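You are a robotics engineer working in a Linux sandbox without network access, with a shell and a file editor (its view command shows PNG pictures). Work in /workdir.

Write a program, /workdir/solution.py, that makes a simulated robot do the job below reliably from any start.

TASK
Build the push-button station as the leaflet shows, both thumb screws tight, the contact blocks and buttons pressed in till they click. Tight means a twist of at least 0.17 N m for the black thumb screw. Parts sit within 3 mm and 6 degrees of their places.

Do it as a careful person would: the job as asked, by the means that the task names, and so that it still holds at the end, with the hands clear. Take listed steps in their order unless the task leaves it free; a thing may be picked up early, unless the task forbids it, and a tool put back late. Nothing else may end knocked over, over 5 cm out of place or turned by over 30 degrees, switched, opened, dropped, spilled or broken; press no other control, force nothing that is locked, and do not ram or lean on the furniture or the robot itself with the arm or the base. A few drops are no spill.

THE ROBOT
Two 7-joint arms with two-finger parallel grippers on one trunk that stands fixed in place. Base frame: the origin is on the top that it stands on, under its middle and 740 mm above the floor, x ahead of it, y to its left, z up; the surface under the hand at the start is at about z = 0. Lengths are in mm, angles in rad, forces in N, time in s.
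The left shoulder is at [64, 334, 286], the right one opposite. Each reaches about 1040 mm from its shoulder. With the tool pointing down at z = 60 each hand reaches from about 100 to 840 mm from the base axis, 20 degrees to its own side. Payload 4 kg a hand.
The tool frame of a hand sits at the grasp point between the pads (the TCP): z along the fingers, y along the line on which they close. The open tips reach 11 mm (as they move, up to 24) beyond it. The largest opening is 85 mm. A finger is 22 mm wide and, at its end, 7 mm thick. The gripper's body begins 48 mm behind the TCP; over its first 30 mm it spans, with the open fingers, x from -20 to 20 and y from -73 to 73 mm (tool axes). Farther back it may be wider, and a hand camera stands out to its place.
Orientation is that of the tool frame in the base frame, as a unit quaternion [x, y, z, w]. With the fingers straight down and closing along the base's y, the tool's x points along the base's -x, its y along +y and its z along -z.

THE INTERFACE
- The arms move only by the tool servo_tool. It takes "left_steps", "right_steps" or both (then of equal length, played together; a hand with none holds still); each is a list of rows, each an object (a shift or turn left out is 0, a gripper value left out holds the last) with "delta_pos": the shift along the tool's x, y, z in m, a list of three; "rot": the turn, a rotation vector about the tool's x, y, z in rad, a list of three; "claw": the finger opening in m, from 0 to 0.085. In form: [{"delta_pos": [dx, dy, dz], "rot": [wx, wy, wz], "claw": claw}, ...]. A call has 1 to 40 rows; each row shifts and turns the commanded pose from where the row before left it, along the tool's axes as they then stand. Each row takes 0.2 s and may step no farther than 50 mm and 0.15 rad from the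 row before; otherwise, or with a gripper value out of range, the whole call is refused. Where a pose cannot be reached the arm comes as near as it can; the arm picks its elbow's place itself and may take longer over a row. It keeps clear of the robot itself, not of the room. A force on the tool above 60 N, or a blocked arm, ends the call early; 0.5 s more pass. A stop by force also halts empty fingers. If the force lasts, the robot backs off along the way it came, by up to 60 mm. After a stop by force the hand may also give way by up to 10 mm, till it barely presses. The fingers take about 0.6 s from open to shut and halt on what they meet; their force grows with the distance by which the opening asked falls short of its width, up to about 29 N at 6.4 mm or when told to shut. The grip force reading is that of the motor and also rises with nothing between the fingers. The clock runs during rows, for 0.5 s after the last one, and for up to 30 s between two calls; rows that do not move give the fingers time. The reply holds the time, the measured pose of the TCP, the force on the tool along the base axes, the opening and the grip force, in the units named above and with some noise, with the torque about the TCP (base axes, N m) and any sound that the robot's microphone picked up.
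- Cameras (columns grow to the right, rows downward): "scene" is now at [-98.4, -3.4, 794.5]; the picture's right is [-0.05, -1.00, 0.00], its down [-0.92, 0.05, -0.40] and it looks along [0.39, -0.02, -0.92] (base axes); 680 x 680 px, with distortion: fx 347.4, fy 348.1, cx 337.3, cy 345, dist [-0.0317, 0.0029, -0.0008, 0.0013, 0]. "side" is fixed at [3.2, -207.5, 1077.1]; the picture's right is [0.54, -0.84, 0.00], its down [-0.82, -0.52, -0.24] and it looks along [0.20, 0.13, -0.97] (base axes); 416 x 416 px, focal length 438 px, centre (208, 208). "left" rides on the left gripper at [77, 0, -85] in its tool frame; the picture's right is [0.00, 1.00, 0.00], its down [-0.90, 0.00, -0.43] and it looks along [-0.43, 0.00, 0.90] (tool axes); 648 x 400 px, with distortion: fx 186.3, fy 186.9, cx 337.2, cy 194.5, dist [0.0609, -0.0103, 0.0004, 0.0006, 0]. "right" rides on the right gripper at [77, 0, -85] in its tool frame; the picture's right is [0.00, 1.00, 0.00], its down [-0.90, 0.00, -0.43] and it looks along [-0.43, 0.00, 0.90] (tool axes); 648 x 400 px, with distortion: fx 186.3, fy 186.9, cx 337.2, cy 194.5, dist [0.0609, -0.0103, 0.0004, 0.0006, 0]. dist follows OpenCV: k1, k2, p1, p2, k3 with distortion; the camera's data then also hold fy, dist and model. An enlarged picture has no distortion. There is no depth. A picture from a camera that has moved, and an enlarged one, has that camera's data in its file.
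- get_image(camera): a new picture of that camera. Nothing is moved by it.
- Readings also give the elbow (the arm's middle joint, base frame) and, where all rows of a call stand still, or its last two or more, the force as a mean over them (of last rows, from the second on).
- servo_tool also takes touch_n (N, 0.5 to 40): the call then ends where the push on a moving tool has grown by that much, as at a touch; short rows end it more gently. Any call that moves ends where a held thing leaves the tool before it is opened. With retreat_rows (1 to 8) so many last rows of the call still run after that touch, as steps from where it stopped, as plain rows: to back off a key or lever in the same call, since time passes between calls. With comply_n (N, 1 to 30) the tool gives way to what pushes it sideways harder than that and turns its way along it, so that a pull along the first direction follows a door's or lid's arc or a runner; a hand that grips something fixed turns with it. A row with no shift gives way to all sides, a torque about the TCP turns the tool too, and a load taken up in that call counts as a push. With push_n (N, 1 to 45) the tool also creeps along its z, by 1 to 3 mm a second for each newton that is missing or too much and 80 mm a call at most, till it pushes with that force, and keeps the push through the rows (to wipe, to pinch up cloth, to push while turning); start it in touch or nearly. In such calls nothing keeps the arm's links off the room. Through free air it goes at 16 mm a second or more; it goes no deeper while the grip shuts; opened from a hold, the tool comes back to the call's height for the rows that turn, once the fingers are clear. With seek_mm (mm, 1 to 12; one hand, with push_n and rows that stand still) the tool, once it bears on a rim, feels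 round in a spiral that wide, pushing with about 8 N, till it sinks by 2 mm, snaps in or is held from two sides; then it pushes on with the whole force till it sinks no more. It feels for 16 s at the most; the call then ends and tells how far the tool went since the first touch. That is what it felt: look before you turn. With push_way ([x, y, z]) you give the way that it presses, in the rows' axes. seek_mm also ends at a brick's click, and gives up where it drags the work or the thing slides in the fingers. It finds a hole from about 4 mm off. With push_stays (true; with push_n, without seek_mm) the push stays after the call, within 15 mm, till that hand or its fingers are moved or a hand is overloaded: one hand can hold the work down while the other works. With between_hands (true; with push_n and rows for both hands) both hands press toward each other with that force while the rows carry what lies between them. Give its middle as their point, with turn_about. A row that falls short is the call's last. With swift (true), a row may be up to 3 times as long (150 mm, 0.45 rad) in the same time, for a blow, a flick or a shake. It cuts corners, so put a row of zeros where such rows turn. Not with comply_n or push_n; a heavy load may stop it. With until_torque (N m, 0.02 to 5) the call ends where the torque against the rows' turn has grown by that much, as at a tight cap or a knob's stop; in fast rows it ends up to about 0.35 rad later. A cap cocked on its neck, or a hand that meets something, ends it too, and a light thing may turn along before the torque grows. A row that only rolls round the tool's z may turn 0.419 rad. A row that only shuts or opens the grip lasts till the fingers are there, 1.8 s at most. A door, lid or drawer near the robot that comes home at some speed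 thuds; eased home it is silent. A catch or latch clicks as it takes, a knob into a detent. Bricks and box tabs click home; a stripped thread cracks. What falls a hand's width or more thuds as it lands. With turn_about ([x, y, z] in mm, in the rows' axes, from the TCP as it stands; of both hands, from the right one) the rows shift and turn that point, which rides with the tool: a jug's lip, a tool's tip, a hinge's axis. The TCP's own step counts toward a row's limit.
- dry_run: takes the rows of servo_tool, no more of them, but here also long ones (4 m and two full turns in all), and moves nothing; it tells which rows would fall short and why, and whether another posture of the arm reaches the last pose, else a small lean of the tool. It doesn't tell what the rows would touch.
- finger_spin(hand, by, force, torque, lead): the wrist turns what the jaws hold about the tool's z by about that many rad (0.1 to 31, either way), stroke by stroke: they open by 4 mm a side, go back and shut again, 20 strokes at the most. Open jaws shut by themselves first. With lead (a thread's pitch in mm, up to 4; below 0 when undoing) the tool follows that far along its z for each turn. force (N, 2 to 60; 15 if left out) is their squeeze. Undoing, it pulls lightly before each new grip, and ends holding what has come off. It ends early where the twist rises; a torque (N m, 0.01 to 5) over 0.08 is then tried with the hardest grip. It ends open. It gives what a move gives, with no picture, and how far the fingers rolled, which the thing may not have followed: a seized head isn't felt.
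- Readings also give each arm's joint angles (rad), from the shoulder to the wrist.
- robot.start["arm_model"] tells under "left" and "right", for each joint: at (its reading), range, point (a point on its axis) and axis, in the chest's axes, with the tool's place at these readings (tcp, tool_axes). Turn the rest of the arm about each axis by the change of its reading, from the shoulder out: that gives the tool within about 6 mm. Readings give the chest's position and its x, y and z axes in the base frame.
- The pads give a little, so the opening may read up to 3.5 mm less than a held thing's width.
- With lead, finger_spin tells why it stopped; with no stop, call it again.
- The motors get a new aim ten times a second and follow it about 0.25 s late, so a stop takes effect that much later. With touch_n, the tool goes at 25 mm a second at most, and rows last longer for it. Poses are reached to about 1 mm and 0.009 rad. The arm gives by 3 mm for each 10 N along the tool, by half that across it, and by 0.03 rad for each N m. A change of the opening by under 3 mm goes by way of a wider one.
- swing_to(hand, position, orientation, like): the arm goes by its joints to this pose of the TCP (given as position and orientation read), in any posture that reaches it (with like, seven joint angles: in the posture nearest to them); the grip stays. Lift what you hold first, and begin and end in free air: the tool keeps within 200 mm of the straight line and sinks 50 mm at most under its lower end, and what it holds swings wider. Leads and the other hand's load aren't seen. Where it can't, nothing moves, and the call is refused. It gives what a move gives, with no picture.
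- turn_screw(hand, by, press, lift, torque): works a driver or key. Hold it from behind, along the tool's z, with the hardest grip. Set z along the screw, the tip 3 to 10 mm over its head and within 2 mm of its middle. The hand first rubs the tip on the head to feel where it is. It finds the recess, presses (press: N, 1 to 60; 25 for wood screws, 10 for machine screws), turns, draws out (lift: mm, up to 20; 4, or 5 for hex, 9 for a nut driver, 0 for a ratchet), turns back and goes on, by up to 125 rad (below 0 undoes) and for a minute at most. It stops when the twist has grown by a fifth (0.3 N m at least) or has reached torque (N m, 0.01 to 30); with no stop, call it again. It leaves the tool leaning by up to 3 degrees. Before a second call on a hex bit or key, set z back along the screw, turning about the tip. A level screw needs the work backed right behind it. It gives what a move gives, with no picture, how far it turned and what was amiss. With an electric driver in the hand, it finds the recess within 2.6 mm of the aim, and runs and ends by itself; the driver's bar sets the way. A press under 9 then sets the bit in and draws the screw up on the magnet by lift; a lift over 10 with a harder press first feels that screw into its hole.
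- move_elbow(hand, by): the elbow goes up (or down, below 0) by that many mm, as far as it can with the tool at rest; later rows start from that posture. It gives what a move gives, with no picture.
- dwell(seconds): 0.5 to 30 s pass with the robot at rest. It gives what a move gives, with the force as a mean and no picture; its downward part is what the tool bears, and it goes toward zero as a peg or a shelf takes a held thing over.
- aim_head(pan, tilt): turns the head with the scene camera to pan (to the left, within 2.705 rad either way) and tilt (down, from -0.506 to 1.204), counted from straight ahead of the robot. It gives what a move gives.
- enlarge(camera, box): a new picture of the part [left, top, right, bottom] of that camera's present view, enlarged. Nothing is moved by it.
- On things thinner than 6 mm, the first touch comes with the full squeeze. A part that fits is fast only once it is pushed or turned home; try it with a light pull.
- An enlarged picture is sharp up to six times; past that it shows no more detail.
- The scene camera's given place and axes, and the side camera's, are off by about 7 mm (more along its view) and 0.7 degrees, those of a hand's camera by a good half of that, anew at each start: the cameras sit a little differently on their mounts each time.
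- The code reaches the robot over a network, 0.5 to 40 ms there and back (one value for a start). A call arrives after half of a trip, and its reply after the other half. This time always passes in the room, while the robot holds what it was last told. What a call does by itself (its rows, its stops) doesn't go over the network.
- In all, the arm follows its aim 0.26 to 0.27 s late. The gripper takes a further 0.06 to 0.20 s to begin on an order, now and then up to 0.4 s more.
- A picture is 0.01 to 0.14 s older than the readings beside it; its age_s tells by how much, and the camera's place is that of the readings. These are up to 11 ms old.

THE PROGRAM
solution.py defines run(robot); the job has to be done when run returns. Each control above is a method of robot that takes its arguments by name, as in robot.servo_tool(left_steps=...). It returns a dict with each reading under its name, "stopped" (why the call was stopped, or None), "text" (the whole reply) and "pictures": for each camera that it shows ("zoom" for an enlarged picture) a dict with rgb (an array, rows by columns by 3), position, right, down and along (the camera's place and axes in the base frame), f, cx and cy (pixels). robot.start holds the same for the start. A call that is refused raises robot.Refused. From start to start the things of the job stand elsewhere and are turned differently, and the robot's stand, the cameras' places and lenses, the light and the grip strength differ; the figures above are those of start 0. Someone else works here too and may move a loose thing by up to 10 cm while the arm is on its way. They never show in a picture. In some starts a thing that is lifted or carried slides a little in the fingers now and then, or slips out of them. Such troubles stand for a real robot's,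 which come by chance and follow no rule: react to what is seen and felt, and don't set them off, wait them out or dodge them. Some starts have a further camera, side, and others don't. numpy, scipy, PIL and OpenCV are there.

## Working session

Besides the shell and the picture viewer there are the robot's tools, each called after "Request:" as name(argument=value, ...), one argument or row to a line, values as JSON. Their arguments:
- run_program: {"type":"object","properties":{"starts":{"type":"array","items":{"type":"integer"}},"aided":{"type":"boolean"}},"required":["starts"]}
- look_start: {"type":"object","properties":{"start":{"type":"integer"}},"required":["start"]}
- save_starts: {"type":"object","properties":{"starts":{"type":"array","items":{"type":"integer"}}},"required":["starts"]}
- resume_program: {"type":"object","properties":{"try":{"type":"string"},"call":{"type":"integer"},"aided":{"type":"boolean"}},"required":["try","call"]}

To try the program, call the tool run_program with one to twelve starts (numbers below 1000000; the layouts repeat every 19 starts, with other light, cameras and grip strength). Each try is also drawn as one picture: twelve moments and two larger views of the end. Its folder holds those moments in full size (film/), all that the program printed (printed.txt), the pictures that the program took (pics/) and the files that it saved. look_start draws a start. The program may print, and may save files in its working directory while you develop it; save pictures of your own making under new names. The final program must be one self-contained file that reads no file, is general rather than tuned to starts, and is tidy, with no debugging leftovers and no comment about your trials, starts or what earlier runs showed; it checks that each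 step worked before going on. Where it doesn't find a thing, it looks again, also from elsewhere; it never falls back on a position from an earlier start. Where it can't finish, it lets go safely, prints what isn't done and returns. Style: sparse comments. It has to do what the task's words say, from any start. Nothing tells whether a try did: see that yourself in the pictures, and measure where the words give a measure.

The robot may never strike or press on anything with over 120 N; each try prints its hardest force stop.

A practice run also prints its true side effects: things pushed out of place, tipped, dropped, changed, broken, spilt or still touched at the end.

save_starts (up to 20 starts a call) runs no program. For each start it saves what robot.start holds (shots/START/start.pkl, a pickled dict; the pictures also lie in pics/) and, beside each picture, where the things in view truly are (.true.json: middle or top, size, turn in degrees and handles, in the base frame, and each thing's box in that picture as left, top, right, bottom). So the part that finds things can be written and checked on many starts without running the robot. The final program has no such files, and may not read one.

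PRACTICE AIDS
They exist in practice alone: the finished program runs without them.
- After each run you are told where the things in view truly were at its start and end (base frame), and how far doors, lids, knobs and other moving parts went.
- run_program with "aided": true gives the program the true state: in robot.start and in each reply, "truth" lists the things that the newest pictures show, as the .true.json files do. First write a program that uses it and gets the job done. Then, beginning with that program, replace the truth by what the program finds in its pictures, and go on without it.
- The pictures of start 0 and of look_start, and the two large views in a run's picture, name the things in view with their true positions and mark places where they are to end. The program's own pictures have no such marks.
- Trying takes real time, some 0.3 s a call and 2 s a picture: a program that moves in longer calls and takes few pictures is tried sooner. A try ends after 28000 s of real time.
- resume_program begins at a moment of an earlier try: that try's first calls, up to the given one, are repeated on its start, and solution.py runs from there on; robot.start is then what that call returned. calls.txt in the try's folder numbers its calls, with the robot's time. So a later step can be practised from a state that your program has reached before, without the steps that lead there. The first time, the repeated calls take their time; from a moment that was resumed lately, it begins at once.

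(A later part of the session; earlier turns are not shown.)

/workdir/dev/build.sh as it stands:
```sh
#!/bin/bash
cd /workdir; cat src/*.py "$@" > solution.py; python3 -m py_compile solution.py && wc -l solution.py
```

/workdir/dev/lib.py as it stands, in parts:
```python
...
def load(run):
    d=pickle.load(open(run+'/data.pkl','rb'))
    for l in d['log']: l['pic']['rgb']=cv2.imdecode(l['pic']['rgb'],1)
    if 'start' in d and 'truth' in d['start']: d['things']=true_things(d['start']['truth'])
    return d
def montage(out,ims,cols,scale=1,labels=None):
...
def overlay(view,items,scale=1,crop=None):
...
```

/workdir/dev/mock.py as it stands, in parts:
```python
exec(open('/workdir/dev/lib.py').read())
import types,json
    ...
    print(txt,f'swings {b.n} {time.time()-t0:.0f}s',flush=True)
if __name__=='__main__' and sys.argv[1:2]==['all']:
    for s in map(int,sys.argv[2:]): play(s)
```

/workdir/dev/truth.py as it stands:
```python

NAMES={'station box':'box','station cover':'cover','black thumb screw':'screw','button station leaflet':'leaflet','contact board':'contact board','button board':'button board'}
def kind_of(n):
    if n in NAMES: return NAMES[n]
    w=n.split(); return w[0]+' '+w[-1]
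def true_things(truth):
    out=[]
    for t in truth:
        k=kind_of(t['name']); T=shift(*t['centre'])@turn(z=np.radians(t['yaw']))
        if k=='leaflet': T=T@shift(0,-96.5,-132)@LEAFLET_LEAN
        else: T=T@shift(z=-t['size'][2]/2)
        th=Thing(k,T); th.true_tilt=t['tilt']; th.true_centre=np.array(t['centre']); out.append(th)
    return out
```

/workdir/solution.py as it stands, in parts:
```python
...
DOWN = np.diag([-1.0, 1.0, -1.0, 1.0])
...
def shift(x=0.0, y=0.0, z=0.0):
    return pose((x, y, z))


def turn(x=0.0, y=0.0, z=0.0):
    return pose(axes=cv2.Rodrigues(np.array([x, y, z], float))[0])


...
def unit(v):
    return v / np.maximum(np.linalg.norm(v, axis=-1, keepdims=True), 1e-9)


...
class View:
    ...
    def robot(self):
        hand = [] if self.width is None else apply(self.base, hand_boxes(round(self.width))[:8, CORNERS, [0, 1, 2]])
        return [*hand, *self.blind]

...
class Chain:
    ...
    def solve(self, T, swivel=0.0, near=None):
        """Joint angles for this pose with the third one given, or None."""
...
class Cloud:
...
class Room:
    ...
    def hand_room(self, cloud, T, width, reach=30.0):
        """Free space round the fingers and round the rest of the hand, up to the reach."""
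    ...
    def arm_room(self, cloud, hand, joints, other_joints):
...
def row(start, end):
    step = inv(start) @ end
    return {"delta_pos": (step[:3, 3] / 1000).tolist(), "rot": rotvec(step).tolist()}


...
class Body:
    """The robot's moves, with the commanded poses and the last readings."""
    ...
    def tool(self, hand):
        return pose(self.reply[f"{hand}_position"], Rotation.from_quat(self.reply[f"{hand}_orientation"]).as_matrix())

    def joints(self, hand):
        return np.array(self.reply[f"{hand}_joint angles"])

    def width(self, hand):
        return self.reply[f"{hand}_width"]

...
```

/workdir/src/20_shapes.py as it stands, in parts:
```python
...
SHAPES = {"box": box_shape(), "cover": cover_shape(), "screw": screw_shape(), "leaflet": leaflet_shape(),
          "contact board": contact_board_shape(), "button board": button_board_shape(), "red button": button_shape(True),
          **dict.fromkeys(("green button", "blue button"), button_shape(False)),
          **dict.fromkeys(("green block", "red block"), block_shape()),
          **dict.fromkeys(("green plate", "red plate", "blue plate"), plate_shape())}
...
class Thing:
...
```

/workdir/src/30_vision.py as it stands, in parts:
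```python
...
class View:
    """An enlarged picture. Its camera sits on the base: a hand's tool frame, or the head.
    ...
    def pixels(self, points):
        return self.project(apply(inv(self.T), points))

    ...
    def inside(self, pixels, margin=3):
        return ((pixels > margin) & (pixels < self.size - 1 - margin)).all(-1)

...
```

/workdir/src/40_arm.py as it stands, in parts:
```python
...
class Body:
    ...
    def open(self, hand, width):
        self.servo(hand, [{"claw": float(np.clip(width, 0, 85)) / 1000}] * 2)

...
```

```bash
cd /workdir; cut -c1-420 runs/013_start0/printed.txt | tail -40; cat dev/man1.py | tail -40; dev/build.sh dev/spy.py
```

```text
gripped cover pos [331.4 176.1  22.6] F [-0.2 -0.2  0.3] w 58.1 | 
over pos [ 0.1  0.6 80.3] F [ 0.6  0.5 -1.9] w 58.1 | 
  goal z 67.3
touch pos [ 0.3  0.1 70.5] F [-0.3 -1.  -1.9] w 58.1 | stopped in row 1 (right hand):
push 5 pos [ 0.4 -0.3 68.2] F [ 1.3 -0.9  1.4] w 58.1 | 
push 10 pos [ 0.4 -0.2 68.2] F [ 0.6 -1.9  7.2] w 58.1 | 
opened pos [ 0.2 -0.  67.4] F [-0.4  0.   0.2] w 75.0 | 
gripped screw pos [402.2 106.7  55.9] F [ 0.1  0.1 -0. ] w 23.2 | 
over pos [-87.    0.8 105.8] F [-0.4  0.3  1. ] w 23.2 | 
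  goal z 85.1
touch pos [-86.2  -0.3  94.5] F [-0.2  1.3  0.7] w 22.8 | stopped in row 1 (right hand):
push 5 pos [-86.2  -0.3  94.5] F [-0.6 -0.2  4.8] w 22.8 | 
spin pos [-87.4  -0.3  92.4] F [ 0.3 -0.1 -0.3] w 34.9 | fingers rolled: 12.008 / strokes: 6
spin pos [-88.    0.9  91.7] F [ 0.1 -0.1  0.2] w 34.3 | fingers rolled: 12.008 / strokes: 5
spin pos [-88.4   1.4  90.3] F [0.1 0.1 0.2] w 34.3 | fingers rolled: 12.008 / strokes: 5
opened pos [-88.4   1.4  90.3] F [ 0.2 -0.1  0.1] w 40.2 | 
gripped screw pos [163.9 114.5  44.2] F [ 0.   0.1 -0.2] w 22.9 | 
over pos [ 87.9  -1.3 107.2] F [-1.  0.  0.] w 22.9 | 
  goal z 85.1
touch pos [ 87.3  -1.  101.4] F [-1.5 -0.7  0.3] w 22.9 | stopped in row 1 (left hand): 
push 5 pos [ 86.8  -1.  100.9] F [-1.3 -0.7  4.1] w 22.9 | 
spin pos [86.8 -1.  94.7] F [ 0.   0.2 -0.3] w 34.3 | fingers rolled: 12.008 / strokes: 5
spin pos [86.7 -1.4 92.7] F [ 0.3 -0.2  0.1] w 34.3 | fingers rolled: 12.008 / strokes: 5
spin pos [87.2 -2.1 90.8] F [-0.1  0.2 -0.2] w 34.3 | fingers rolled: 12.008 / strokes: 5
opened pos [87.2 -2.1 90.8] F [ 0.1 -0.1  0. ] w 40.5 | 
gripped green plate pos [-232.5  111.1   46.5] F [-0.2  0.3  0.4] w 11.9 | 
over pos [-47.3  19.4  93.8] F [ 0.5 -0.5  0.2] w 11.9 | 
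  goal z 85.1
touch pos [-48.5  19.5  88.3] F [-0.8 -1.  -0.5] w 11.9 | stopped in row 1 (left hand): 
push 5 pos [-48.4  19.4  87.1] F [-0.8  0.7  4.1] w 11.9 | 
opened pos [-48.2  19.7  86.7] F [-0.8 -0.8  2.4] w 22.2 | 
Traceback (most recent call last):
  File "solution.py", line 700, in run
    h,g,G=transfer(t,[S],4.8,12,(0,np.pi),off=(0,17.5),clear=10,opening=14)
          ~~~~~~~~^^^^^^^^^^^^^^^^^^^^^^^^^^^^^^^^^^^^^^^^^^^^^^^^^^^^^^^^^
  File "solution.py", line 665, in transfer
    _,h,G,g,p,q=min(opts,key=lambda o:o[0])
                ~~~^^^^^^^^^^^^^^^^^^^^^^^^
ValueError: min() iterable argument is empty
ERR min() iterable argument is empty
    def leave(h,t,g,G,w):
        b.servo(h,[{}]*7,push_n=1) if t.sort!='screw' else 0; b.open(h,w); say(h,'opened'); b.aim[h]=b.tool(h); b.glide(h,shift(z=70)@b.aim[h]); b.load[h]=None; t.T=g
        shot(h,[337-100,215-62,337+100,215+62],'left '+t.kind)
    def get(k): return [t for t in things if t.kind==k and not t.fitted][0]
    try:
        for k,x in (('green block',-48),('red block',0),('green block',48)):
            t=get(k);S=box.T@shift(x,SEAT_Y,8)
            h,g,G=transfer(t,[S,S@turn(z=np.pi)],17,22,(np.pi/2,-np.pi/2),clear=15)
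            b.glide(h,shift(z=-3)@g@G,touch=4); say(h,'touch')
            for n in (10,20): push(h,n)
            leave(h,t,g,G,26); t.fitted=True
        t=get('cover');S=box.T@shift(z=BOX_TOP-COVER_LIP)
        h,g,G=transfer(t,[S],4,58,(0,np.pi),clear=15,opening=16)
        b.glide(h,shift(z=-3)@g@G,touch=4); say(h,'touch')
        for n in (5,10): push(h,n)
        leave(h,t,g,G,75); t.fitted=True
        for x in (-87,87):
            t=get('screw');S=box.T@shift(x,0,BOX_TOP+6-SHANK)
            h,g,G=transfer(t,[S@turn(z=a) for a in np.arange(4)*np.pi/2],21,22.6,np.arange(8)*np.pi/4,clear=22)
            b.glide(h,shift(z=-3)@g@G,touch=3); say(h,'touch')
            push(h,5)
            for i in range(3):
                b.note(robot.finger_spin(hand=h,by=12.,force=20.,torque=0.25,lead=1.0)); say(h,'spin')
                pass
            leave(h,t,g,G,40); t.fitted=True
        for c,x in zip(COLOURS,SEATS):
            t=get(c+' plate');S=box.T@shift(x,SEAT_Y-PLATE_HOLE,BOX_TOP+6)
            h,g,G=transfer(t,[S],4.8,12,(0,np.pi),off=(0,17.5),clear=10,opening=14)
            b.glide(h,shift(z=-3)@g@G,touch=3); say(h,'touch')
            push(h,5)
            leave(h,t,g,G,22); t.fitted=True
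        for c,x in (('green',-48),('blue',48),('red',0)):
            t=get(c+' button');S=box.T@shift(x,SEAT_Y,BOX_TOP+10-STEM)
            h,g,G=transfer(t,[S@turn(z=a) for a in (0,np.pi)],22 if c!='red' else 38,30 if c!='red' else 35,np.arange(4)*np.pi/2,clear=26,opening=14)
            b.glide(h,shift(z=-3)@g@G,touch=3); say(h,'touch')
            for n in (5,10,15,22): push(h,n)
            leave(h,t,g,G,38 if c!='red' else 44); t.fitted=True
    except Exception as e:
        import traceback; traceback.print_exc(); print('ERR',e)
    pickle.dump(dict(log=log),open('data.pkl','wb'))
2076 solution.py
```

Request:
run_program(
  starts=[2,6],
)

```text
start 2: the program ran to its end; ended at 651 s after 414 calls; force stops 0; side effects: none; picture: runs/017_start2/film.png
truly, at the start (base frame, mm): station box middle [250.0, -20.0, 25.0], turned -26.0 degrees; station cover middle [394.0, 335.0, 17.0], turned -83.0 degrees; green legend plate middle [266.0, -260.0, 22.0], turned -90.0 degrees; red legend plate middle [266.0, -328.0, 22.0], turned -90.0 degrees; blue legend plate middle [266.0, -192.0, 22.0], turned -90.0 degrees; green contact block middle [429.0, 83.0, 17.0], turned 42.0 degrees; red contact block middle [243.0, 315.0, 27.0], turned 68.0 degrees; green contact block middle [165.0, 133.0, 17.0], turned 129.0 degrees; black thumb screw middle [177.0, 359.0, 16.0], turned -29.0 degrees; black thumb screw middle [270.0, 193.0, 26.0], turned 54.0 degrees; green push button middle [416.0, -344.0, 27.0], turned 141.0 degrees; red push button middle [434.0, -103.0, 25.0], turned -16.0 degrees; blue push button middle [207.0, -399.0, 17.0], turned -176.0 degrees; button station leaflet middle [605.0, -119.0, 133.0], turned -87.0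 degrees; button board middle [319.0, -260.0, 16.0], turned -90.0 degrees; contact board middle [316.0, 284.0, 13.0], turned -89.0 degrees
truly, at the end (base frame, mm): station box middle [250.0, -20.0, 25.0], turned -26.0 degrees; station cover middle [250.0, -20.0, 53.0], turned -26.0 degrees; green legend plate middle [266.0, -260.0, 22.0], turned -90.0 degrees; red legend plate middle [266.0, -328.0, 22.0], turned -90.0 degrees; blue legend plate middle [266.0, -192.0, 22.0], turned -90.0 degrees; green contact block middle [205.0, -4.0, 25.0], turned 154.0 degrees; red contact block middle [248.0, -25.0, 25.0], turned 154.0 degrees; green contact block middle [291.0, -45.0, 25.0], turned 154.0 degrees; black thumb screw middle [193.0, 416.0, 16.0], turned 6.0 degrees; black thumb screw middle [172.0, 17.0, 63.0], turned -80.0 degrees; green push button middle [416.0, -344.0, 27.0], turned 141.0 degrees; red push button middle [434.0, -103.0, 25.0], turned -16.0 degrees; blue push button middle [207.0, -399.0, 17.0], turned -176.0 degrees
right screw: the fingers missed the screw
right screw: there is no way to take the screw
right screw: there is no way to take the screw
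right screw: there is no way to take the screw
right screw: there is no way to take the screw
right screw: there is no way to take the screw
right screw: there is no way to take the screw
right screw: there is no way to take the screw
right screw: there is no way to take the screw
right screw: there is no way to take the screw
Not done: right screw, left green plate, middle red plate, right blue plate, left green button, right blue button, middle red button

start 6: the program ran to its end; ended at 1408 s after 687 calls; force stops 0; side effects: none; picture: runs/017_start6/film.png
truly, at the start (base frame, mm): station box middle [311.0, -11.0, 25.0], turned -92.0 degrees; station cover middle [344.0, 420.0, 13.0], turned 120.0 degrees; green legend plate middle [250.0, -250.0, 22.0], turned -92.0 degrees; red legend plate middle [248.0, -318.0, 22.0], turned -92.0 degrees; blue legend plate middle [253.0, -182.0, 22.0], turned -92.0 degrees; green contact block middle [171.0, -18.0, 17.0], turned 153.0 degrees; red contact block middle [211.0, 96.0, 17.0], turned -65.0 degrees; green contact block middle [417.0, 209.0, 27.0], turned -66.0 degrees; black thumb screw middle [193.0, 224.0, 16.0], turned 177.0 degrees; black thumb screw middle [399.0, 97.0, 16.0], turned 31.0 degrees; green push button middle [395.0, -345.0, 27.0], turned -7.0 degrees; red push button middle [147.0, -120.0, 25.0], turned 58.0 degrees; blue push button middle [209.0, -398.0, 17.0], turned -95.0 degrees; button station leaflet middle [577.0, 91.0, 133.0], turned -87.0 degrees; button board middle [304.0, -252.0, 16.0], turned -92.0 degrees; contact board middle [319.0, 250.0, 13.0], turned -90.0 degrees
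truly, at the end (base frame, mm): station box middle [311.0, -8.0, 25.0], turned -90.0 degrees; station cover middle [314.0, -12.0, 56.0], turned 90.0 degrees; green legend plate middle [250.0, -250.0, 22.0], turned -92.0 degrees; red legend plate middle [248.0, -318.0, 22.0], turned -92.0 degrees; blue legend plate middle [253.0, -182.0, 22.0], turned -92.0 degrees; green contact block middle [306.0, -56.0, 25.0], turned -90.0 degrees; red contact block middle [306.0, -8.0, 25.0], turned -90.0 degrees; green contact block middle [306.0, 40.0, 25.0], turned -90.0 degrees; black thumb screw middle [193.0, 224.0, 16.0], turned 177.0 degrees; black thumb screw middle [419.0, 111.0, 11.0], turned -109.0 degrees; green push button middle [395.0, -345.0, 27.0], turned -7.0 degrees; red push button middle [147.0, -120.0, 25.0], turned 58.0 degrees; blue push button middle [209.0, -398.0, 17.0], turned -95.0 degrees
cover: the left arm was stopped: stopped (left hand): the held thing left the tool; the commanded pose is now the measured one
cover: no cover can be found
cover: no cover can be found
cover: no cover can be found
cover: no cover can be found
cover: no cover can be found
cover: no cover can be found
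cover: no cover can be found
Not done: cover, left screw, right screw, left green plate, middle red plate, right blue plate, left green button, right blue button, middle red button
```

```bash
cd /workdir; grep -n "" runs/017_start2/log.txt | sed -n '105,200p' | cut -c1-330
```

```text
105: 203    301 touch left 4.2 [164.4 350.8   0.2] t0.3 y-109.1 F [ 0.6  0.1 -2.1]
106: 203    301 == let_go  
107: 207    304 scan left v64 [549.7 225.4   5.9] gone [] missing []
108: 208    304 refresh v65 True cover [550.1 225.4   5.5] t0 s0.97 c9709 sc14539 moved [ 0.4 -0.  -0.4]
109: 208    304 == end cover part False done False real 392
110: 208    304 PLAN cover left cost 1.2/0.2 w57.8+9 lean 0 slant 0 direct True at [550.1 225.4   5.5] 0.4s
111: 211    307 scan left v66 [550.1 225.4   5.5] gone [] missing []
112: 212    307 refresh v67 True cover [550.  225.3   5.4] t0 s0.95 c9658 sc14464 moved [-0.1 -0.  -0.1]
113: 212    307 PLAN cover left cost 1.2/0.2 w57.8+9 lean 0 slant 0 direct True at [550.  225.3   5.4] 0.3s
114: 212    307 == take 
115: 215    310 confirm v68 True s0.93 moved [0.3 0.1 0.2]
116: 217    312 trim 1 from [ 1.2  0.3 -0.2] to [0.13 0.08 0.95] 0.07deg
117: 226    322 trim 8 from [-0.4  0.3 -0. ] to [-0.85 -0.39  0.15] 0.33deg
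118: 230    326 in_hand v69 True change [ 0.2 -0.1  0.1] [-0.  -0.1  0.2] vs nominal [ 0.1 -0.1  0.7] [-0.  -0.1  0.2] ['0.85/6976', '0.85/6973'] w 57.9
119: 230    326 == deliver  cover
120: 234    338 in_hand v70 True change [ 0.  -0.1 -0.4] [-0.1  0.3 -0. ] vs nominal [ 0.1 -0.1  0.3] [-0.1  0.3  0.1] ['0.84/5049', '0.83/4953'] w 57.9
121: 235    338 station v71 True [-0.   -0.19 -0.2   0.    0.    0.  ] [1.0]
122: 238    341 trim 2 from [ 0.5 -0.7 -0.5] to [0.2  0.34 0.03] 0.66deg
123: 247    350 trim 8 from [0.4 0.5 1. ] to [-0.8  -0.06 -0.07] 0.24deg
124: 248    352 push 8  [ 0.1 -0.  46. ] t0.1 y0.0 F [0.8 1.3 3.6] w 57.9 
125: 248    352 == let_go  
126: 249    354 push 1  [-0.1 -0.  46.1] t0.1 y0.0 F [ 2.5  0.4 -0.6] w 57.9 
127: 253    358 seat v72 cover s0.88 [ 0.2 -0.2 46.2] t0.2 y-0.1
128: 253    358 == end cover part True done True real 461
129: 253    358 PLAN screw right cost 0.8/0.0 w22.5+22 lean 0 slant 0 direct True at [271.3 193.8  22.7] 2.3s
130: 257    371 scan right v73 [271.3 193.8  22.7] gone [] missing []
131: 258    371 refresh v74 True screw [269.4 192.3  26. ] t0 s0.88 c311 sc625 moved [-1.9 -1.6  3.3]
132: 258    371 PLAN screw right cost 0.0/0.0 w22.5+22 lean 0 slant 0 direct True at [269.4 192.3  26. ] 1.0s
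133: 258    371 == take 
134: 262    376 confirm v75 True s0.84 moved [ 0.1 -0.   0. ]
135: 265    379 trim 2 from [ 0.5 -0.   1.1] to [ 0.04  0.06 -0.66] 0.35deg
136: 267    382 trim 1 from [-0.   1.2  0.6] to [ 0.1  -0.04  0.44] 0.35deg
137: 271    386 in_hand v76 True change [-0.4  0.2  0.3] [-0.5  0.4  0. ] vs nominal [-0.5  0.2 -0.3] [-0.5  0.7  0. ] ['0.85/535', '0.89/579'] w 22.8
138: 271    386 == deliver  left screw
139: 274    390 in_hand v77 True change [-0.2 -0.   0.3] [-0.3  0.4  0. ] vs nominal [-0.7  0.2  0. ] [-0.7  1.1  0. ] ['0.86/525', '0.77/479'] w 22.8
140: 275    390 station v78 True [ 0.08 -1.1  -0.05 -0.11  0.42  0.03] [0.9200000166893005, 0.9700000286102295]
141: 279    394 trim 3 from [-0.4 -1.2  1. ] to [-0.33 -0.36 -0.33] 0.28deg
142: 281    396 trim 1 from [-1.3 -0.1 -0.2] to [ 0.27 -0.06  0.07] 0.38deg
143: 282    399 push 4  [-86.7   0.4  50.6] t0.4 y29.6 F [-0.1 -0.1  0.8] w 22.8 
144: 283    460 spin 24.0 [-86.    1.2  49.9] t1.7 y-110.2 j7 -1.168 -3.065 w 34.3 fingers rolled: 15.01 / strokes: 6
145: 283    460 == let_go  
146: 287    463 seat v79 screw s0.81 [-85.8   1.2  45. ] t0.0 y-0.1
147: 287    463 == end left screw part True done True real 576
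148: 287    463 PLAN screw right cost 1.6/0.0 w22.5+22 lean 7 slant 6 direct True at [175.6 359.4  14.4] 1.0s
149: 292    483 scan right v80 [175.6 359.4  14.4] gone [] missing []
150: 293    483 refresh v81 True screw [177.5 359.2  16. ] t0 s0.86 c338 sc682 moved [ 1.9 -0.1  1.6]
151: 293    483 PLAN screw right cost 1.0/0.0 w22.5+22 lean 7 slant 7 direct True at [177.5 359.2  16. ] 0.7s
152: 293    483 == take 
153: 297    487 confirm v82 True s0.79 moved [-0.3  0.1 -0. ]
154: 299    489 trim 1 from [1.3 0.5 0.1] to [ 0.34 -0.5  -0.54] 0.02deg
155: 300    491 trim 0 from [ 0.4 -0.1 10.8] to [ 0.43 -0.08 10.84] 0.02deg
156: 302    494 TROUBLE the fingers missed the screw
157: 302    494 == recover
158: 306    498 == hunt 
159: 308    503 scan scene v83 [320.   0.   0.] gone [] missing []
160: 310    503 adopt scene v85 no green block [ 37.4 295.3  20. ] t150 s0.45 c40 sc38
161: 311    503 adopt scene v86 no green block [ 21.4 311.6  20.9] t12 s0.78 c-46 sc164
162: 312    503 adopt scene v87 no screw [205.5 357.6  12.5] t67 s0.30 c-213 sc-42
163: 312    503 scan scene v84 [320. 330.   0.] gone ['screw'] missing ['screw']
164: 313    503 scan scene v88 [ 320. -330.    0.] gone [] missing ['screw']
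165: 313    503 == hunt 
166: 314    503 scan scene v89 [320.   0.   0.] gone [] missing ['screw']
167: 316    503 adopt scene v91 no green block [ 35.3 295.3  17.4] t157 s0.55 c45 sc160
168: 317    503 adopt scene v92 no green block [ 21.3 315.1  21.4] t112 s0.85 c21 sc198
169: 318    503 adopt scene v93 no screw [203.5 355.3  18.1] t66 s0.28 c-215 sc-58
170: 318    503 scan scene v90 [320. 330.   0.] gone [] missing ['screw']
171: 319    503 scan scene v94 [ 320. -330.    0.] gone [] missing ['screw']
172: 319    503 == look_at   
173: 323    520 adopt left v96 TAKEN screw [192.7 415.6  16. ] t180 s0.88 c222 sc676
174: 323    520 scan left v95 [190. 430.   0.] gone [] missing []
175: 323    520 PLAN None 0.5s
176: 323    520 == look_at 
177: 327    534 scan right v97 [192.7 415.6  16. ] gone [] missing []
178: 328    534 refresh v98 True screw [192.6 415.8  16. ] t180 s0.83 c307 sc744 moved [-0.1  0.2  0. ]
179: 328    534 PLAN None 0.4s
180: 328    534 TROUBLE there is no way to take the screw
181: 328    534 == recover
182: 330    537 == hunt 
183: 332    541 scan scene v99 [320.   0.   0.] gone [] missing []
184: 333    541 scan scene v100 [320. 330.   0.] gone [] missing []
185: 334    541 scan scene v101 [ 320. -330.    0.] gone [] missing []
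186: 334    541 PLAN None 0.5s
187: 334    541 == look_at 
188: 337    548 scan right v102 [192.6 415.8  16. ] gone [] missing []
189: 338    548 refresh v103 True screw [192.6 415.7  16. ] t180 s0.85 c300 sc734 moved [ 0.  -0.2  0. ]
190: 338    548 PLAN None 0.4s
191: 338    548 TROUBLE there is no way to take the screw
192: 338    548 == recover
193: 340    551 == hunt 
194: 342    555 scan scene v104 [320.   0.   0.] gone [] missing []
195: 343    555 scan scene v105 [320. 330.   0.] gone [] missing []
196: 344    555 scan scene v106 [ 320. -330.    0.] gone [] missing []
197: 344    555 PLAN None 0.5s
198: 344    555 == look_at 
199: 347    562 scan right v107 [192.6 415.7  16. ] gone [] missing []
200: 348    562 refresh v108 True screw [192.7 415.4  16. ] t180 s0.82 c296 sc731 moved [ 0.1 -0.3  0. ]
```

```bash
cd /workdir; grep -n "" runs/017_start6/log.txt | sed -n '78,150p' | cut -c1-260
```

```text
78: 163    236 in_hand v52 True change [-0.6  0.2  0.1] [-0.5  0.1  0.1] vs nominal [-0.4  0.2  0.1] [-0.5  0.3  0.1] ['0.96/483', '0.96/487'] w 21.9
79: 163    236 == deliver  right green block
80: 166    243 in_hand v53 True change [ 0.  0. -0.] [-0.2  0.1 -0.1] vs nominal [-0.4  0.3  0.1] [-0.7  0.4 -0. ] ['0.95/571', '0.95/595'] w 21.9
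81: 167    243 station v54 True [ 0.06  0.09 -0.18  0.    0.    0.  ] [0.8299999833106995]
82: 169    245 trim 1 from [1.  0.  0.1] to [-0.08  0.14  0.03] 0.17deg
83: 172    249 trim 2 from [-0.9 -0.2 -0.4] to [ 0.02 -0.16  0.33] 0.18deg
84: 173    251 push 8  [47.9 -5.4  7.9] t0.1 y-179.9 F [-0.8  1.1  5. ] w 21.9 heard: snap
85: 173    251 == let_go  
86: 174    253 push 1  [47.9 -5.3  7.9] t0.2 y180.0 F [-0.4  0.2  0.8] w 21.9 
87: 178    257 seat v55 green block s0.92 [48.7 -5.2  7.6] t0.1 y179.7
88: 178    257 == end right green block part True done True real 336
89: 178    257 PLAN cover left cost 2.6/0.0 w57.8+22 lean -15 slant 11 direct True at [339.4 416.4  18. ] 1.3s
90: 181    266 scan left v56 [339.4 416.4  18. ] gone [] missing []
91: 182    266 refresh v57 True cover [344.7 418.7  11.7] t4 s0.85 c7351 sc10186 moved [ 5.4  2.4 -6.2]
92: 182    266 PLAN cover left cost 1.5/0.0 w57.8+22 lean 0 slant 4 direct True at [344.7 418.7  11.7] 0.4s
93: 185    276 scan left v58 [344.7 418.7  11.7] gone [] missing []
94: 186    276 refresh v59 True cover [344.6 419.4  11.3] t5 s0.95 c9780 sc14491 moved [-0.2  0.7 -0.5]
95: 186    276 PLAN cover left cost 1.0/0.0 w57.8+22 lean 0 slant 5 direct True at [344.6 419.4  11.3] 0.3s
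96: 186    276 == take 
97: 189    279 confirm v60 True s0.96 moved [-0.1 -0.1  0.5]
98: 192    282 trim 2 from [ 1.  -0.4 -0.6] to [ 0.02 -0.4  -0.39] 0.05deg
99: 200    290 trim 7 from [-0.5  0.4  2.3] to [-0.31  0.26  0.09] 0.05deg
100: 204    294 in_hand v61 True change [-0.8  0.1  0. ] [ 0.  -0.2  0. ] vs nominal [-1.1  0.1 -0.1] [ 0.  -0.5  0. ] ['0.88/7367', '0.87/6695'] w 58.0
101: 204    294 == deliver  cover
102: 206    299 said swing_to stopped (left hand): the held thing left the tool; the commanded pose is now the measured one
103: 206    302 TROUBLE the left arm was stopped: stopped (left hand): the held thing left the tool; the commanded pose is now the measured one
104: 206    302 == recover
105: 208    303 == hunt 
106: 211    307 adopt scene v63 TAKEN cover [417.  106.3  23.3] t11 s0.69 c9270 sc8940
107: 211    307 scan scene v62 [320.   0.   0.] gone [] missing []
108: 212    307 scan scene v64 [320. 330.   0.] gone [] missing []
109: 213    307 scan scene v65 [ 320. -330.    0.] gone [] missing []
110: 213    307 PLAN cover left cost 2.6/0.3 w57.8+22 lean 0 slant 11 direct True at [417.  106.3  23.3] 0.5s
111: 217    317 adopt left v67 no cover [564.3 210.9  40.5] t24 s0.32 c8828 sc3166
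112: 218    317 adopt left v68 no blue button [535.7 221.2  15.9] t73 s0.48 c-51 sc133
113: 218    317 scan left v66 [417.  106.3  23.3] gone [] missing []
114: 219    317 refresh v69 True cover [419.8 111.6  22.8] t5 s0.53 c7970 sc5504 moved [ 2.9  5.3 -0.6]
115: 220    317 refresh v70 False screw [402.5  91.5  16.7] t177 s0.26 c-14 sc6 moved [0. 0. 0.]
116: 220    317 PLAN cover left cost 2.0/0.1 w57.8+22 lean 0 slant 5 direct True at [419.8 111.6  22.8] 0.5s
117: 224    323 adopt left v72 no cover [558.4 206.5  41.8] t23 s0.18 c8668 sc1621
118: 225    323 adopt left v73 no blue button [526.5 220.3  13.9] t79 s0.41 c-106 sc39
119: 225    323 scan left v71 [419.8 111.6  22.8] gone [] missing []
120: 226    323 refresh v74 True cover [421.5 107.1  17.7] t13 s0.73 c7366 sc7637 moved [ 1.7 -4.5 -5.1]
121: 227    323 refresh v75 False screw [403.7  99.   15.9] t107 s0.22 c0 sc4 moved [0. 0. 0.]
122: 227    323 PLAN cover left cost 3.3/1.3 w57.8+6 lean 0 slant 13 direct True at [421.5 107.1  17.7] 2.6s
123: 227    323 == take 
124: 231    331 confirm v76 True s0.74 moved [ 0.7 -0.3 -0.9]
125: 233    333 trim 1 from [ 0.9 -0.2 -0.1] to [-0.25 -0.34 -0.04] 0.21deg
126: 236    336 trim 2 from [-1.3  1.   1.2] to [ 0.25 -0.28 -0.05] 0.28deg
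127: 240    340 in_hand v77 True change [ 0.2 -0.   0. ] [0.2 0.  0.6] vs nominal [ 0.6 -0.   0.2] [ 0.2 -0.1  0.6] ['0.74/750', '0.73/766'] w 58.1
128: 240    340 == deliver  cover
129: 244    353 in_hand v78 True change [-0.4  0.1  2.8] [-0.1  4.6 -0.2] vs nominal [0.2 0.1 3. ] [0.2 4.5 0.3] ['0.54/2400', '0.71/4002'] w 58.1
130: 245    353 station v79 True [ 0.   -0.09  0.09  0.    0.    0.  ] [0.9900000095367432]
131: 247    355 trim 1 from [0.3 1.  0.4] to [0.13 0.08 0.62] 0.20deg
132: 249    357 trim 1 from [ 0.2 -0.2  0.5] to [ 0.13 -0.22  0.02] 0.39deg
133: 250    359 push 8  [ 0.4  0.7 48.1] t0.7 y-0.1 F [-0.8  1.2  4.1] w 58.1 
134: 250    359 == let_go  
135: 251    361 push 1  [ 0.3  0.7 48.2] t0.4 y-0.1 F [-0.2  0.4 -0.1] w 58.1 
136: 255    365 seat v80 cover s0.71 [ 0.4  1.2 47.2] t2.9 y-0.3
137: 255    365 == end cover part False done False real 473
138: 255    365 PLAN cover left cost 4.7/1.7 w57.8+6 lean 22 slant 22 direct False at [311.8 -10.8  52.9] 1.2s
139: 258    372 scan left v81 [311.8 -10.8  52.9] gone [] missing []
140: 259    372 refresh v82 True cover [311.9 -11.2  53.2] t2 s0.75 c444 sc658 moved [ 0.1 -0.4  0.3]
141: 259    372 PLAN cover left cost 3.6/1.5 w57.8+6 lean 15 slant 15 direct True at [311.9 -11.2  53.2] 1.9s
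142: 259    372 == take 
143: 262    376 confirm v83 True s0.73 moved [ 0.1 -0.1  0. ]
144: 263    378 trim 0 from [-0.2  0.7  0.1] to [-0.22  0.65  0.08] 0.14deg
145: 270    385 trim 6 from [-0.3  1.1  1. ] to [ 0.21 -0.34  0.21] 0.15deg
146: 274    389 in_hand v84 True change [0.2 0.3 0.1] [ 0.1 -0.3  0.1] vs nominal [-0.4  0.3  0. ] [ 0.1 -0.4  0.1] ['0.70/4783', '0.67/4612'] w 57.9
147: 274    389 == deliver  cover
148: 277    392 in_hand v85 True change [-0.1 -0.   0.1] [ 0.1  0.3 -0. ] vs nominal [-0.5  0.2  0.1] [ 0.1 -0.1  0.1] ['0.72/4352', '0.41/2706'] w 57.9
149: 278    392 station v86 True [-0.    0.    0.07  0.    0.    0.  ] [0.9700000286102295]
150: 279    393 trim 0 from [-0.8  0.   0.1] to [-0.77  0.04  0.12] 0.35deg
```

View /workdir/runs/017_start6/film.png

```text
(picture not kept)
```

```bash
cd /workdir; cat > dev/vw.py <<'EOF'
# usage: vw.py RUN v1 v2 ... [-s scale] [-c cols] [-r raw] [-a all things]
import sys
exec(open('/workdir/dev/lib.py').read())
class Cam: pass
def views(run):
    import glob
    run=glob.glob(f'/workdir/runs/{run}*')[0]
    return pickle.load(open(run+'/views.pkl','rb'))
def mkview(d):
    c=Cam();c.mount=d['mount'];c.table=d['table']
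    rgb=np.ascontiguousarray(cv2.imdecode(d['jpg'],1)[...,::-1])
    return View(dict(rgb=rgb,f=d['f'],cx=d['centre'][0],cy=d['centre'][1]),c,d['base'],d['width'])
def things_of(d):
    out=[]
    for k,T,f,h in d['things']:
        t=Thing(k,T);t.fitted,t.held=f,h;out.append(t)
    return out
if __name__=='__main__':
    a=sys.argv[1:];opt={'-s':1.0,'-c':2}
    for o in list(opt):
        if o in a: i=a.index(o);opt[o]=float(a[i+1]);del a[i:i+2]
    raw='-r' in a;al='-a' in a;a=[x for x in a if x not in('-r','-a')]
    D=views(a[0]);ims=[];labs=[]
    for n in a[1:]:
        r=raw or n.endswith('r');n=n.rstrip('r');d=D['views'][int(n)];v=mkview(d)
        items=[] if r else [(SHAPES[k],T) for k,T in d.get('show',[])]
        if al and not r: items+=[(SHAPES[k],T) for k,T,f,h in d['things'] if not h and v.inside(v.pixels(T[:3,3]),-100)]
        ims.append(overlay(v,items,1));labs.append(f"v{n} {d['name']} {d['by']}")
    montage('/workdir/dev/out.png',ims,int(opt['-c']),opt['-s'],labs)
EOF
python3 dev/vw.py 017_start2 81 82 82r 98 ; grep -n "" runs/017_start2/log.txt | sed -n '90,105p' | cut -c1-260;  grep -n "" runs/017_start6/log.txt | sed -n '150,200p' | cut -c1-260
```

```text
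90: 177    265 push 1  [47.7 -5.8  8.2] t0.3 y-179.8 F [-0.1  0.8  0.9] w 21.9 
91: 181    269 seat v58 green block s0.97 [48.7 -5.4  8.1] t0.5 y179.6
92: 181    269 == end right green block part True done True real 350
93: 181    269 PLAN cover left cost 1.8/0.0 w57.8+14 lean 0 slant 0 direct True at [394.1 334.9  16.8] 0.5s
94: 185    279 scan left v59 [394.1 334.9  16.8] gone [] missing []
95: 186    279 refresh v60 True cover [394.6 335.2  14.6] t1 s0.96 c9589 sc14529 moved [ 0.6  0.3 -2.2]
96: 186    279 PLAN cover left cost 1.6/0.6 w57.8+9 lean 0 slant 1 direct True at [394.6 335.2  14.6] 0.4s
97: 186    279 == take 
98: 190    283 confirm v61 True s0.93 moved [-0.3 -0.2  0.1]
99: 191    284 trim 0 from [-0.1  0.4 -0.5] to [-0.11  0.4  -0.5 ] 0.34deg
100: 194    288 trim 2 from [ 0.4 -1.2  1.7] to [ 0.2  -0.13 -0.21] 0.36deg
101: 198    292 in_hand v62 True change [ 0.2 -0.1 -0.7] [-0.1  0.4  0.1] vs nominal [-0.1 -0.1 -0.9] [-0.1  0.1  0.1] ['0.82/5554', '0.82/5602'] w 58.3
102: 198    292 == deliver  cover
103: 198    292 == lay_aside 
104: 201    297 scan left v63 [549.8 225.   23. ] gone [] missing []
105: 203    301 touch left 4.2 [164.4 350.8   0.2] t0.3 y-109.1 F [ 0.6  0.1 -2.1]
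150: 279    393 trim 0 from [-0.8  0.   0.1] to [-0.77  0.04  0.12] 0.35deg
151: 288    402 trim 8 from [-0.1  0.3 -0.1] to [ 0.63 -0.06  0.52] 0.24deg
152: 289    404 push 8  [ 0.5  0.9 48.5] t0.6 y-0.1 F [-1.4  0.1  4.7] w 57.9 
153: 290    420 push 8 {'seek_mm': 3} [-0.   2.7 45.2] t0.3 y0.2 F [-0.5 -0.6  6. ] w 57.9 the left tool went since the first touch: [2.0, 0.4, -3.1]
154: 290    420 == let_go  
155: 291    422 push 1  [ 1.2  2.5 45.6] t0.2 y1.1 F [-0.1  0.2 -1.1] w 57.9 
156: 295    426 seat v87 cover s0.65 [ 1.   2.8 46.9] t2.4 y1.7
157: 295    426 == end cover part False done False real 557
158: 295    426 PLAN cover left cost 5.6/1.6 w57.8+6 lean -30 slant 30 direct False at [313.4 -11.5  52.6] 1.1s
159: 299    436 adopt left v89 no cover [511.2 -20.4  23. ] t16 s0.23 c9951 sc2315
160: 299    436 scan left v88 [313.4 -11.5  52.6] gone [] missing []
161: 300    436 refresh v90 False cover [316.2  -8.2  53.3] t3 s0.34 c935 sc547 moved [0. 0. 0.]
162: 302    436 adopt left v92 no cover [515.    0.7  19.3] t19 s0.26 c9955 sc2612
163: 302    436 scan left v91 [313.4 -11.5  52.6] gone [] missing ['cover']
164: 302    436 == hunt 
165: 305    441 adopt scene v94 TAKEN screw [419.4 111.4  10.9] t89 s0.73 c324 sc477
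166: 305    441 scan scene v93 [320.   0.   0.] gone ['screw'] missing ['cover']
167: 306    441 scan scene v95 [320. 330.   0.] gone [] missing ['cover']
168: 307    441 scan scene v96 [ 320. -330.    0.] gone [] missing ['cover']
169: 307    441 == look_at   
170: 310    451 scan left v97 [190. 430.   0.] gone [] missing ['cover']
171: 310    451 == look_at   
172: 314    462 scan right v98 [ 190. -430.    0.] gone [] missing ['cover']
173: 314    462 == look_at   
174: 319    473 adopt left v100 no cover [564.4 260.3  33.5] t20 s0.31 c8927 sc2979
175: 319    473 scan left v99 [400. 400.   0.] gone [] missing ['cover']
176: 319    473 == look_at   
177: 323    487 scan right v101 [ 400. -400.    0.] gone [] missing ['cover']
178: 323    487 == look_at   
179: 327    501 scan left v102 [450.   0.   0.] gone [] missing ['cover']
180: 327    501 == look_at   
181: 330    504 scan left v103 [180.   0.   0.] gone [] missing ['cover']
182: 330    504 == look_at   
183: 334    518 scan right v104 [320. 200.   0.] gone [] missing ['cover']
184: 334    518 == look_at   
185: 338    533 scan left v105 [ 320. -200.    0.] gone [] missing ['cover']
186: 338    533 == look_at   
187: 343    543 scan left v106 [320. 620.   0.] gone [] missing ['cover']
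188: 343    543 == look_at   
189: 347    555 adopt left v108 no cover [559.7 276.6  16. ] t14 s0.29 c7672 sc2403
190: 347    555 scan left v107 [560. 350.   0.] gone [] missing ['cover']
191: 347    555 == look_at   
192: 351    568 scan right v109 [ 560. -350.    0.] gone [] missing ['cover']
193: 351    568 TROUBLE no cover can be found
194: 351    568 == recover
195: 353    570 == hunt 
196: 355    577 scan scene v110 [320.   0.   0.] gone [] missing ['cover']
197: 356    577 scan scene v111 [320. 330.   0.] gone [] missing ['cover']
198: 357    577 scan scene v112 [ 320. -330.    0.] gone [] missing ['cover']
199: 357    577 == hunt 
200: 358    577 scan scene v113 [320.   0.   0.] gone [] missing ['cover']
```

View /workdir/dev/out.png

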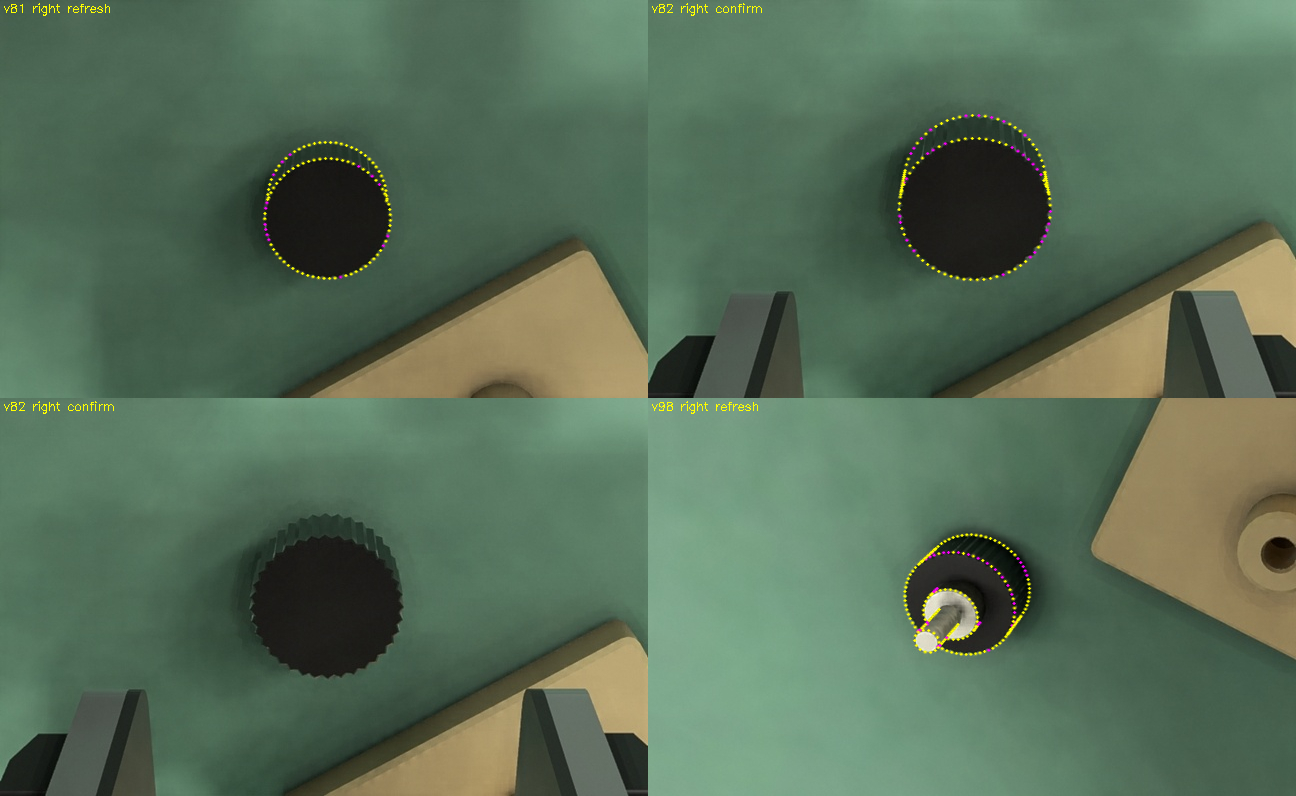

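```bash
cd /workdir; sed -n '281,286p;297,303p' runs/017_start2/calls.txt | cut -c1-200; ls runs/017_start2; cat src/*.py > solution.py; cat >> solution.py <<'EOF'

import pickle
np.set_printoptions(precision=1,suppress=True,linewidth=200)
def txt(r): return ' / '.join(l for l in r['text'].splitlines() if not l.startswith(('left_','right_','chest','head')))[:700]
def run(robot):
    print(list(robot.start))
    r=robot.start
    def show(r,h): print('   ',np.array(r[h+'_position']),'j7',r[h+'_joint angles'][6],'F',r[h+'_ft_force'],'T',r[h+'_torque'],'w',r[h+'_width'],'stopped',r['stopped'],'|',txt(r))
    h='right'
    show(r,h)
    for i in range(4):
        r=robot.finger_spin(hand=h,by=24.,force=20.,torque=0.26,lead=0.8);show(r,h);print([k for k in r if not k.startswith(('left_','right_'))])
        if r['stopped']: break
    r=robot.finger_spin(hand=h,by=3.,force=20.,torque=0.26,lead=0.8);show(r,h)
EOF
```

```text
281 396.5 s servo_tool
282 399.1 s servo_tool
283 459.7 s finger_spin
284 460.6 s servo_tool
285 462.0 s servo_tool
286 463.3 s servo_tool
297 487.4 s enlarge
298 488.4 s servo_tool
299 489.3 s servo_tool
300 490.9 s servo_tool
301 492.3 s servo_tool
302 493.6 s servo_tool
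303 494.4 s servo_tool
calls.txt
film
film.png
log.txt
pics
printed.txt
solution.py
views.pkl
```

Request:
resume_program(
  try="017_start2",
  call=283,
)

```text
start 2: the program ran to its end; ended at 602 s after 3 calls; force stops 0; side effects: none; picture: runs/018_start2/film.png
truly, at the start (base frame, mm): station box middle [250.0, -20.0, 25.0], turned -26.0 degrees; station cover middle [394.0, 335.0, 17.0], turned -83.0 degrees; green legend plate middle [266.0, -260.0, 22.0], turned -90.0 degrees; red legend plate middle [266.0, -328.0, 22.0], turned -90.0 degrees; blue legend plate middle [266.0, -192.0, 22.0], turned -90.0 degrees; green contact block middle [429.0, 83.0, 17.0], turned 42.0 degrees; red contact block middle [243.0, 315.0, 27.0], turned 68.0 degrees; green contact block middle [165.0, 133.0, 17.0], turned 129.0 degrees; black thumb screw middle [177.0, 359.0, 16.0], turned -29.0 degrees; black thumb screw middle [270.0, 193.0, 26.0], turned 54.0 degrees; green push button middle [416.0, -344.0, 27.0], turned 141.0 degrees; red push button middle [434.0, -103.0, 25.0], turned -16.0 degrees; blue push button middle [207.0, -399.0, 17.0], turned -176.0 degrees; button station leaflet middle [605.0, -119.0, 133.0], turned -87.0 degrees; button board middle [319.0, -260.0, 16.0], turned -90.0 degrees; contact board middle [316.0, 284.0, 13.0], turned -89.0 degrees
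truly, at the end (base frame, mm): station box middle [249.0, -20.0, 25.0], turned -26.0 degrees; station cover middle [250.0, -20.0, 53.0], turned -26.0 degrees; green legend plate middle [266.0, -260.0, 22.0], turned -90.0 degrees; red legend plate middle [266.0, -328.0, 22.0], turned -90.0 degrees; blue legend plate middle [266.0, -192.0, 22.0], turned -90.0 degrees; green contact block middle [204.0, -3.0, 25.0], turned 154.0 degrees; red contact block middle [247.0, -24.0, 25.0], turned 154.0 degrees; green contact block middle [290.0, -45.0, 25.0], turned 153.0 degrees; black thumb screw middle [177.0, 359.0, 16.0], turned -29.0 degrees; black thumb screw middle [171.0, 18.0, 60.0], turned -122.0 degrees; green push button middle [416.0, -344.0, 27.0], turned 141.0 degrees; red push button middle [434.0, -103.0, 25.0], turned -16.0 degrees; blue push button middle [207.0, -399.0, 17.0], turned -176.0 degrees; contact board middle [316.0, 284.0, 13.0], turned -89.0 degrees; button board middle [319.0, -260.0, 16.0], turned -90.0 degrees; button station leaflet middle [605.0, -119.0, 133.0], turned -87.0 degrees
['stopped', 'text', 'time', 'left_position', 'left_orientation', 'left_ft_force', 'left_mean force', 'left_torque', 'left_width', 'left_grip_force', 'left_joint angles', 'left_elbow', 'right_position', 'right_orientation', 'right_ft_force', 'right_mean force', 'right_torque', 'right_width', 'right_grip_force', 'right_joint angles', 'right_elbow', 'chest position', 'chest axes', 'head pan, tilt', 'fingers rolled', 'strokes', 'pictures', 'arm_model']
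    [171.9  18.7  96.5] j7 -3.058 F [-1.4, -0.3, 0.7] T [-0.02, 0.02, -0.04] w 34.2 stopped None | time: 458.6 / fingers rolled: 15.01 / strokes: 6
    [170.1  18.7  95.4] j7 -3.058 F [-0.2, 0.0, -0.3] T [0.01, -0.01, 0.0] w 34.2 stopped None | time: 529.3 / fingers rolled: 15.708 / strokes: 6
['stopped', 'text', 'time', 'chest position', 'chest axes', 'head pan, tilt', 'fingers rolled', 'strokes', 'pictures']
    [170.9  18.2  95.7] j7 -0.346 F [-1.0, -0.3, 0.1] T [0.01, -0.02, -0.01] w 34.2 stopped the twist at the wrist rose to the torque asked for | time: 591.0 / fingers rolled: 9.913 / strokes: 6 / stopped: the twist at the wrist rose to the torque asked for
['stopped', 'text', 'time', 'chest position', 'chest axes', 'head pan, tilt', 'fingers rolled', 'strokes', 'pictures']
    [170.8  18.4  95.6] j7 -0.356 F [-0.1, -0.4, 0.4] T [0.03, -0.02, -0.02] w 34.2 stopped the twist at the wrist rose to the torque asked for | time: 601.8 / fingers rolled: 0.017 / strokes: 2 / stopped: the twist at the wrist rose to the torque asked for
```

```bash
cd /workdir; cat src/*.py > solution.py; cat >> solution.py <<'EOF'

np.set_printoptions(precision=1,suppress=True,linewidth=200)
def txt(r): return ' / '.join(l for l in r['text'].splitlines() if not l.startswith(('left_','right_','chest','head')))[:500]
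def run(robot):
    b=Body(robot);h='right';T=b.tool(h);print(T,b.joints(h),b.width(h))
    r=robot.dry_run(right_steps=[{'delta_pos':[0,0,.0038]}]*10);print(r['text'][:900],{k:v for k,v in r.items() if k not in('text','pictures')})
    r=robot.dry_run(right_steps=[{'delta_pos':[0,0,.038]}]);print(r['text'][:900])
    r=robot.dry_run(right_steps=[{'delta_pos':[0,0,.005]}]);print(r['text'][:900],{k:v for k,v in r.items() if k not in('text','pictures')})
    col=Cloud(b.room.columns['left']);ch=b.chains[h]
    def ok(G):
        r=robot.dry_run(right_steps=[row(T,shift(90,-30,0)@T),row(shift(90,-30,0)@T,shift(90,-30,0)@G),row(shift(90,-30,0)@G,G)]);return 'short' not in r['text'] or 'no row' in r['text'],r['text']
    for yaw in (0,1.57,-1.57,3.1):
      for lean in (0,):
        for z in (60,):
            G0=shift(175,360,z)@turn(z=yaw)@DOWN
            d=unit(np.array([64-175,334-360,0.]));lo,hi=-60,80
            for i in range(6):
                m=(lo+hi)/2;k,t=ok(shift(*d*m)@G0)
                if k: lo=m
                else: hi=m;bad=t
            G=shift(*d*lo)@G0;q=ch.solve(G)
            print(yaw,lo,'radius',np.hypot(G[0,3]-64,G[1,3]-334),b.room.hand_room(col,G,b.width(h),80),q if q is None else (q,b.room.arm_room(col,h,q,b.joints('left'))),bad[:200])
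    r=robot.servo_tool(right_steps=[{'delta_pos':[0,0,.019]}]*2,touch_n=4);print(txt(r),r['right_position'])
    r=robot.servo_tool(right_steps=[{}]*2);print(txt(r),r['right_position'])
EOF
```

```text
(no output)
```

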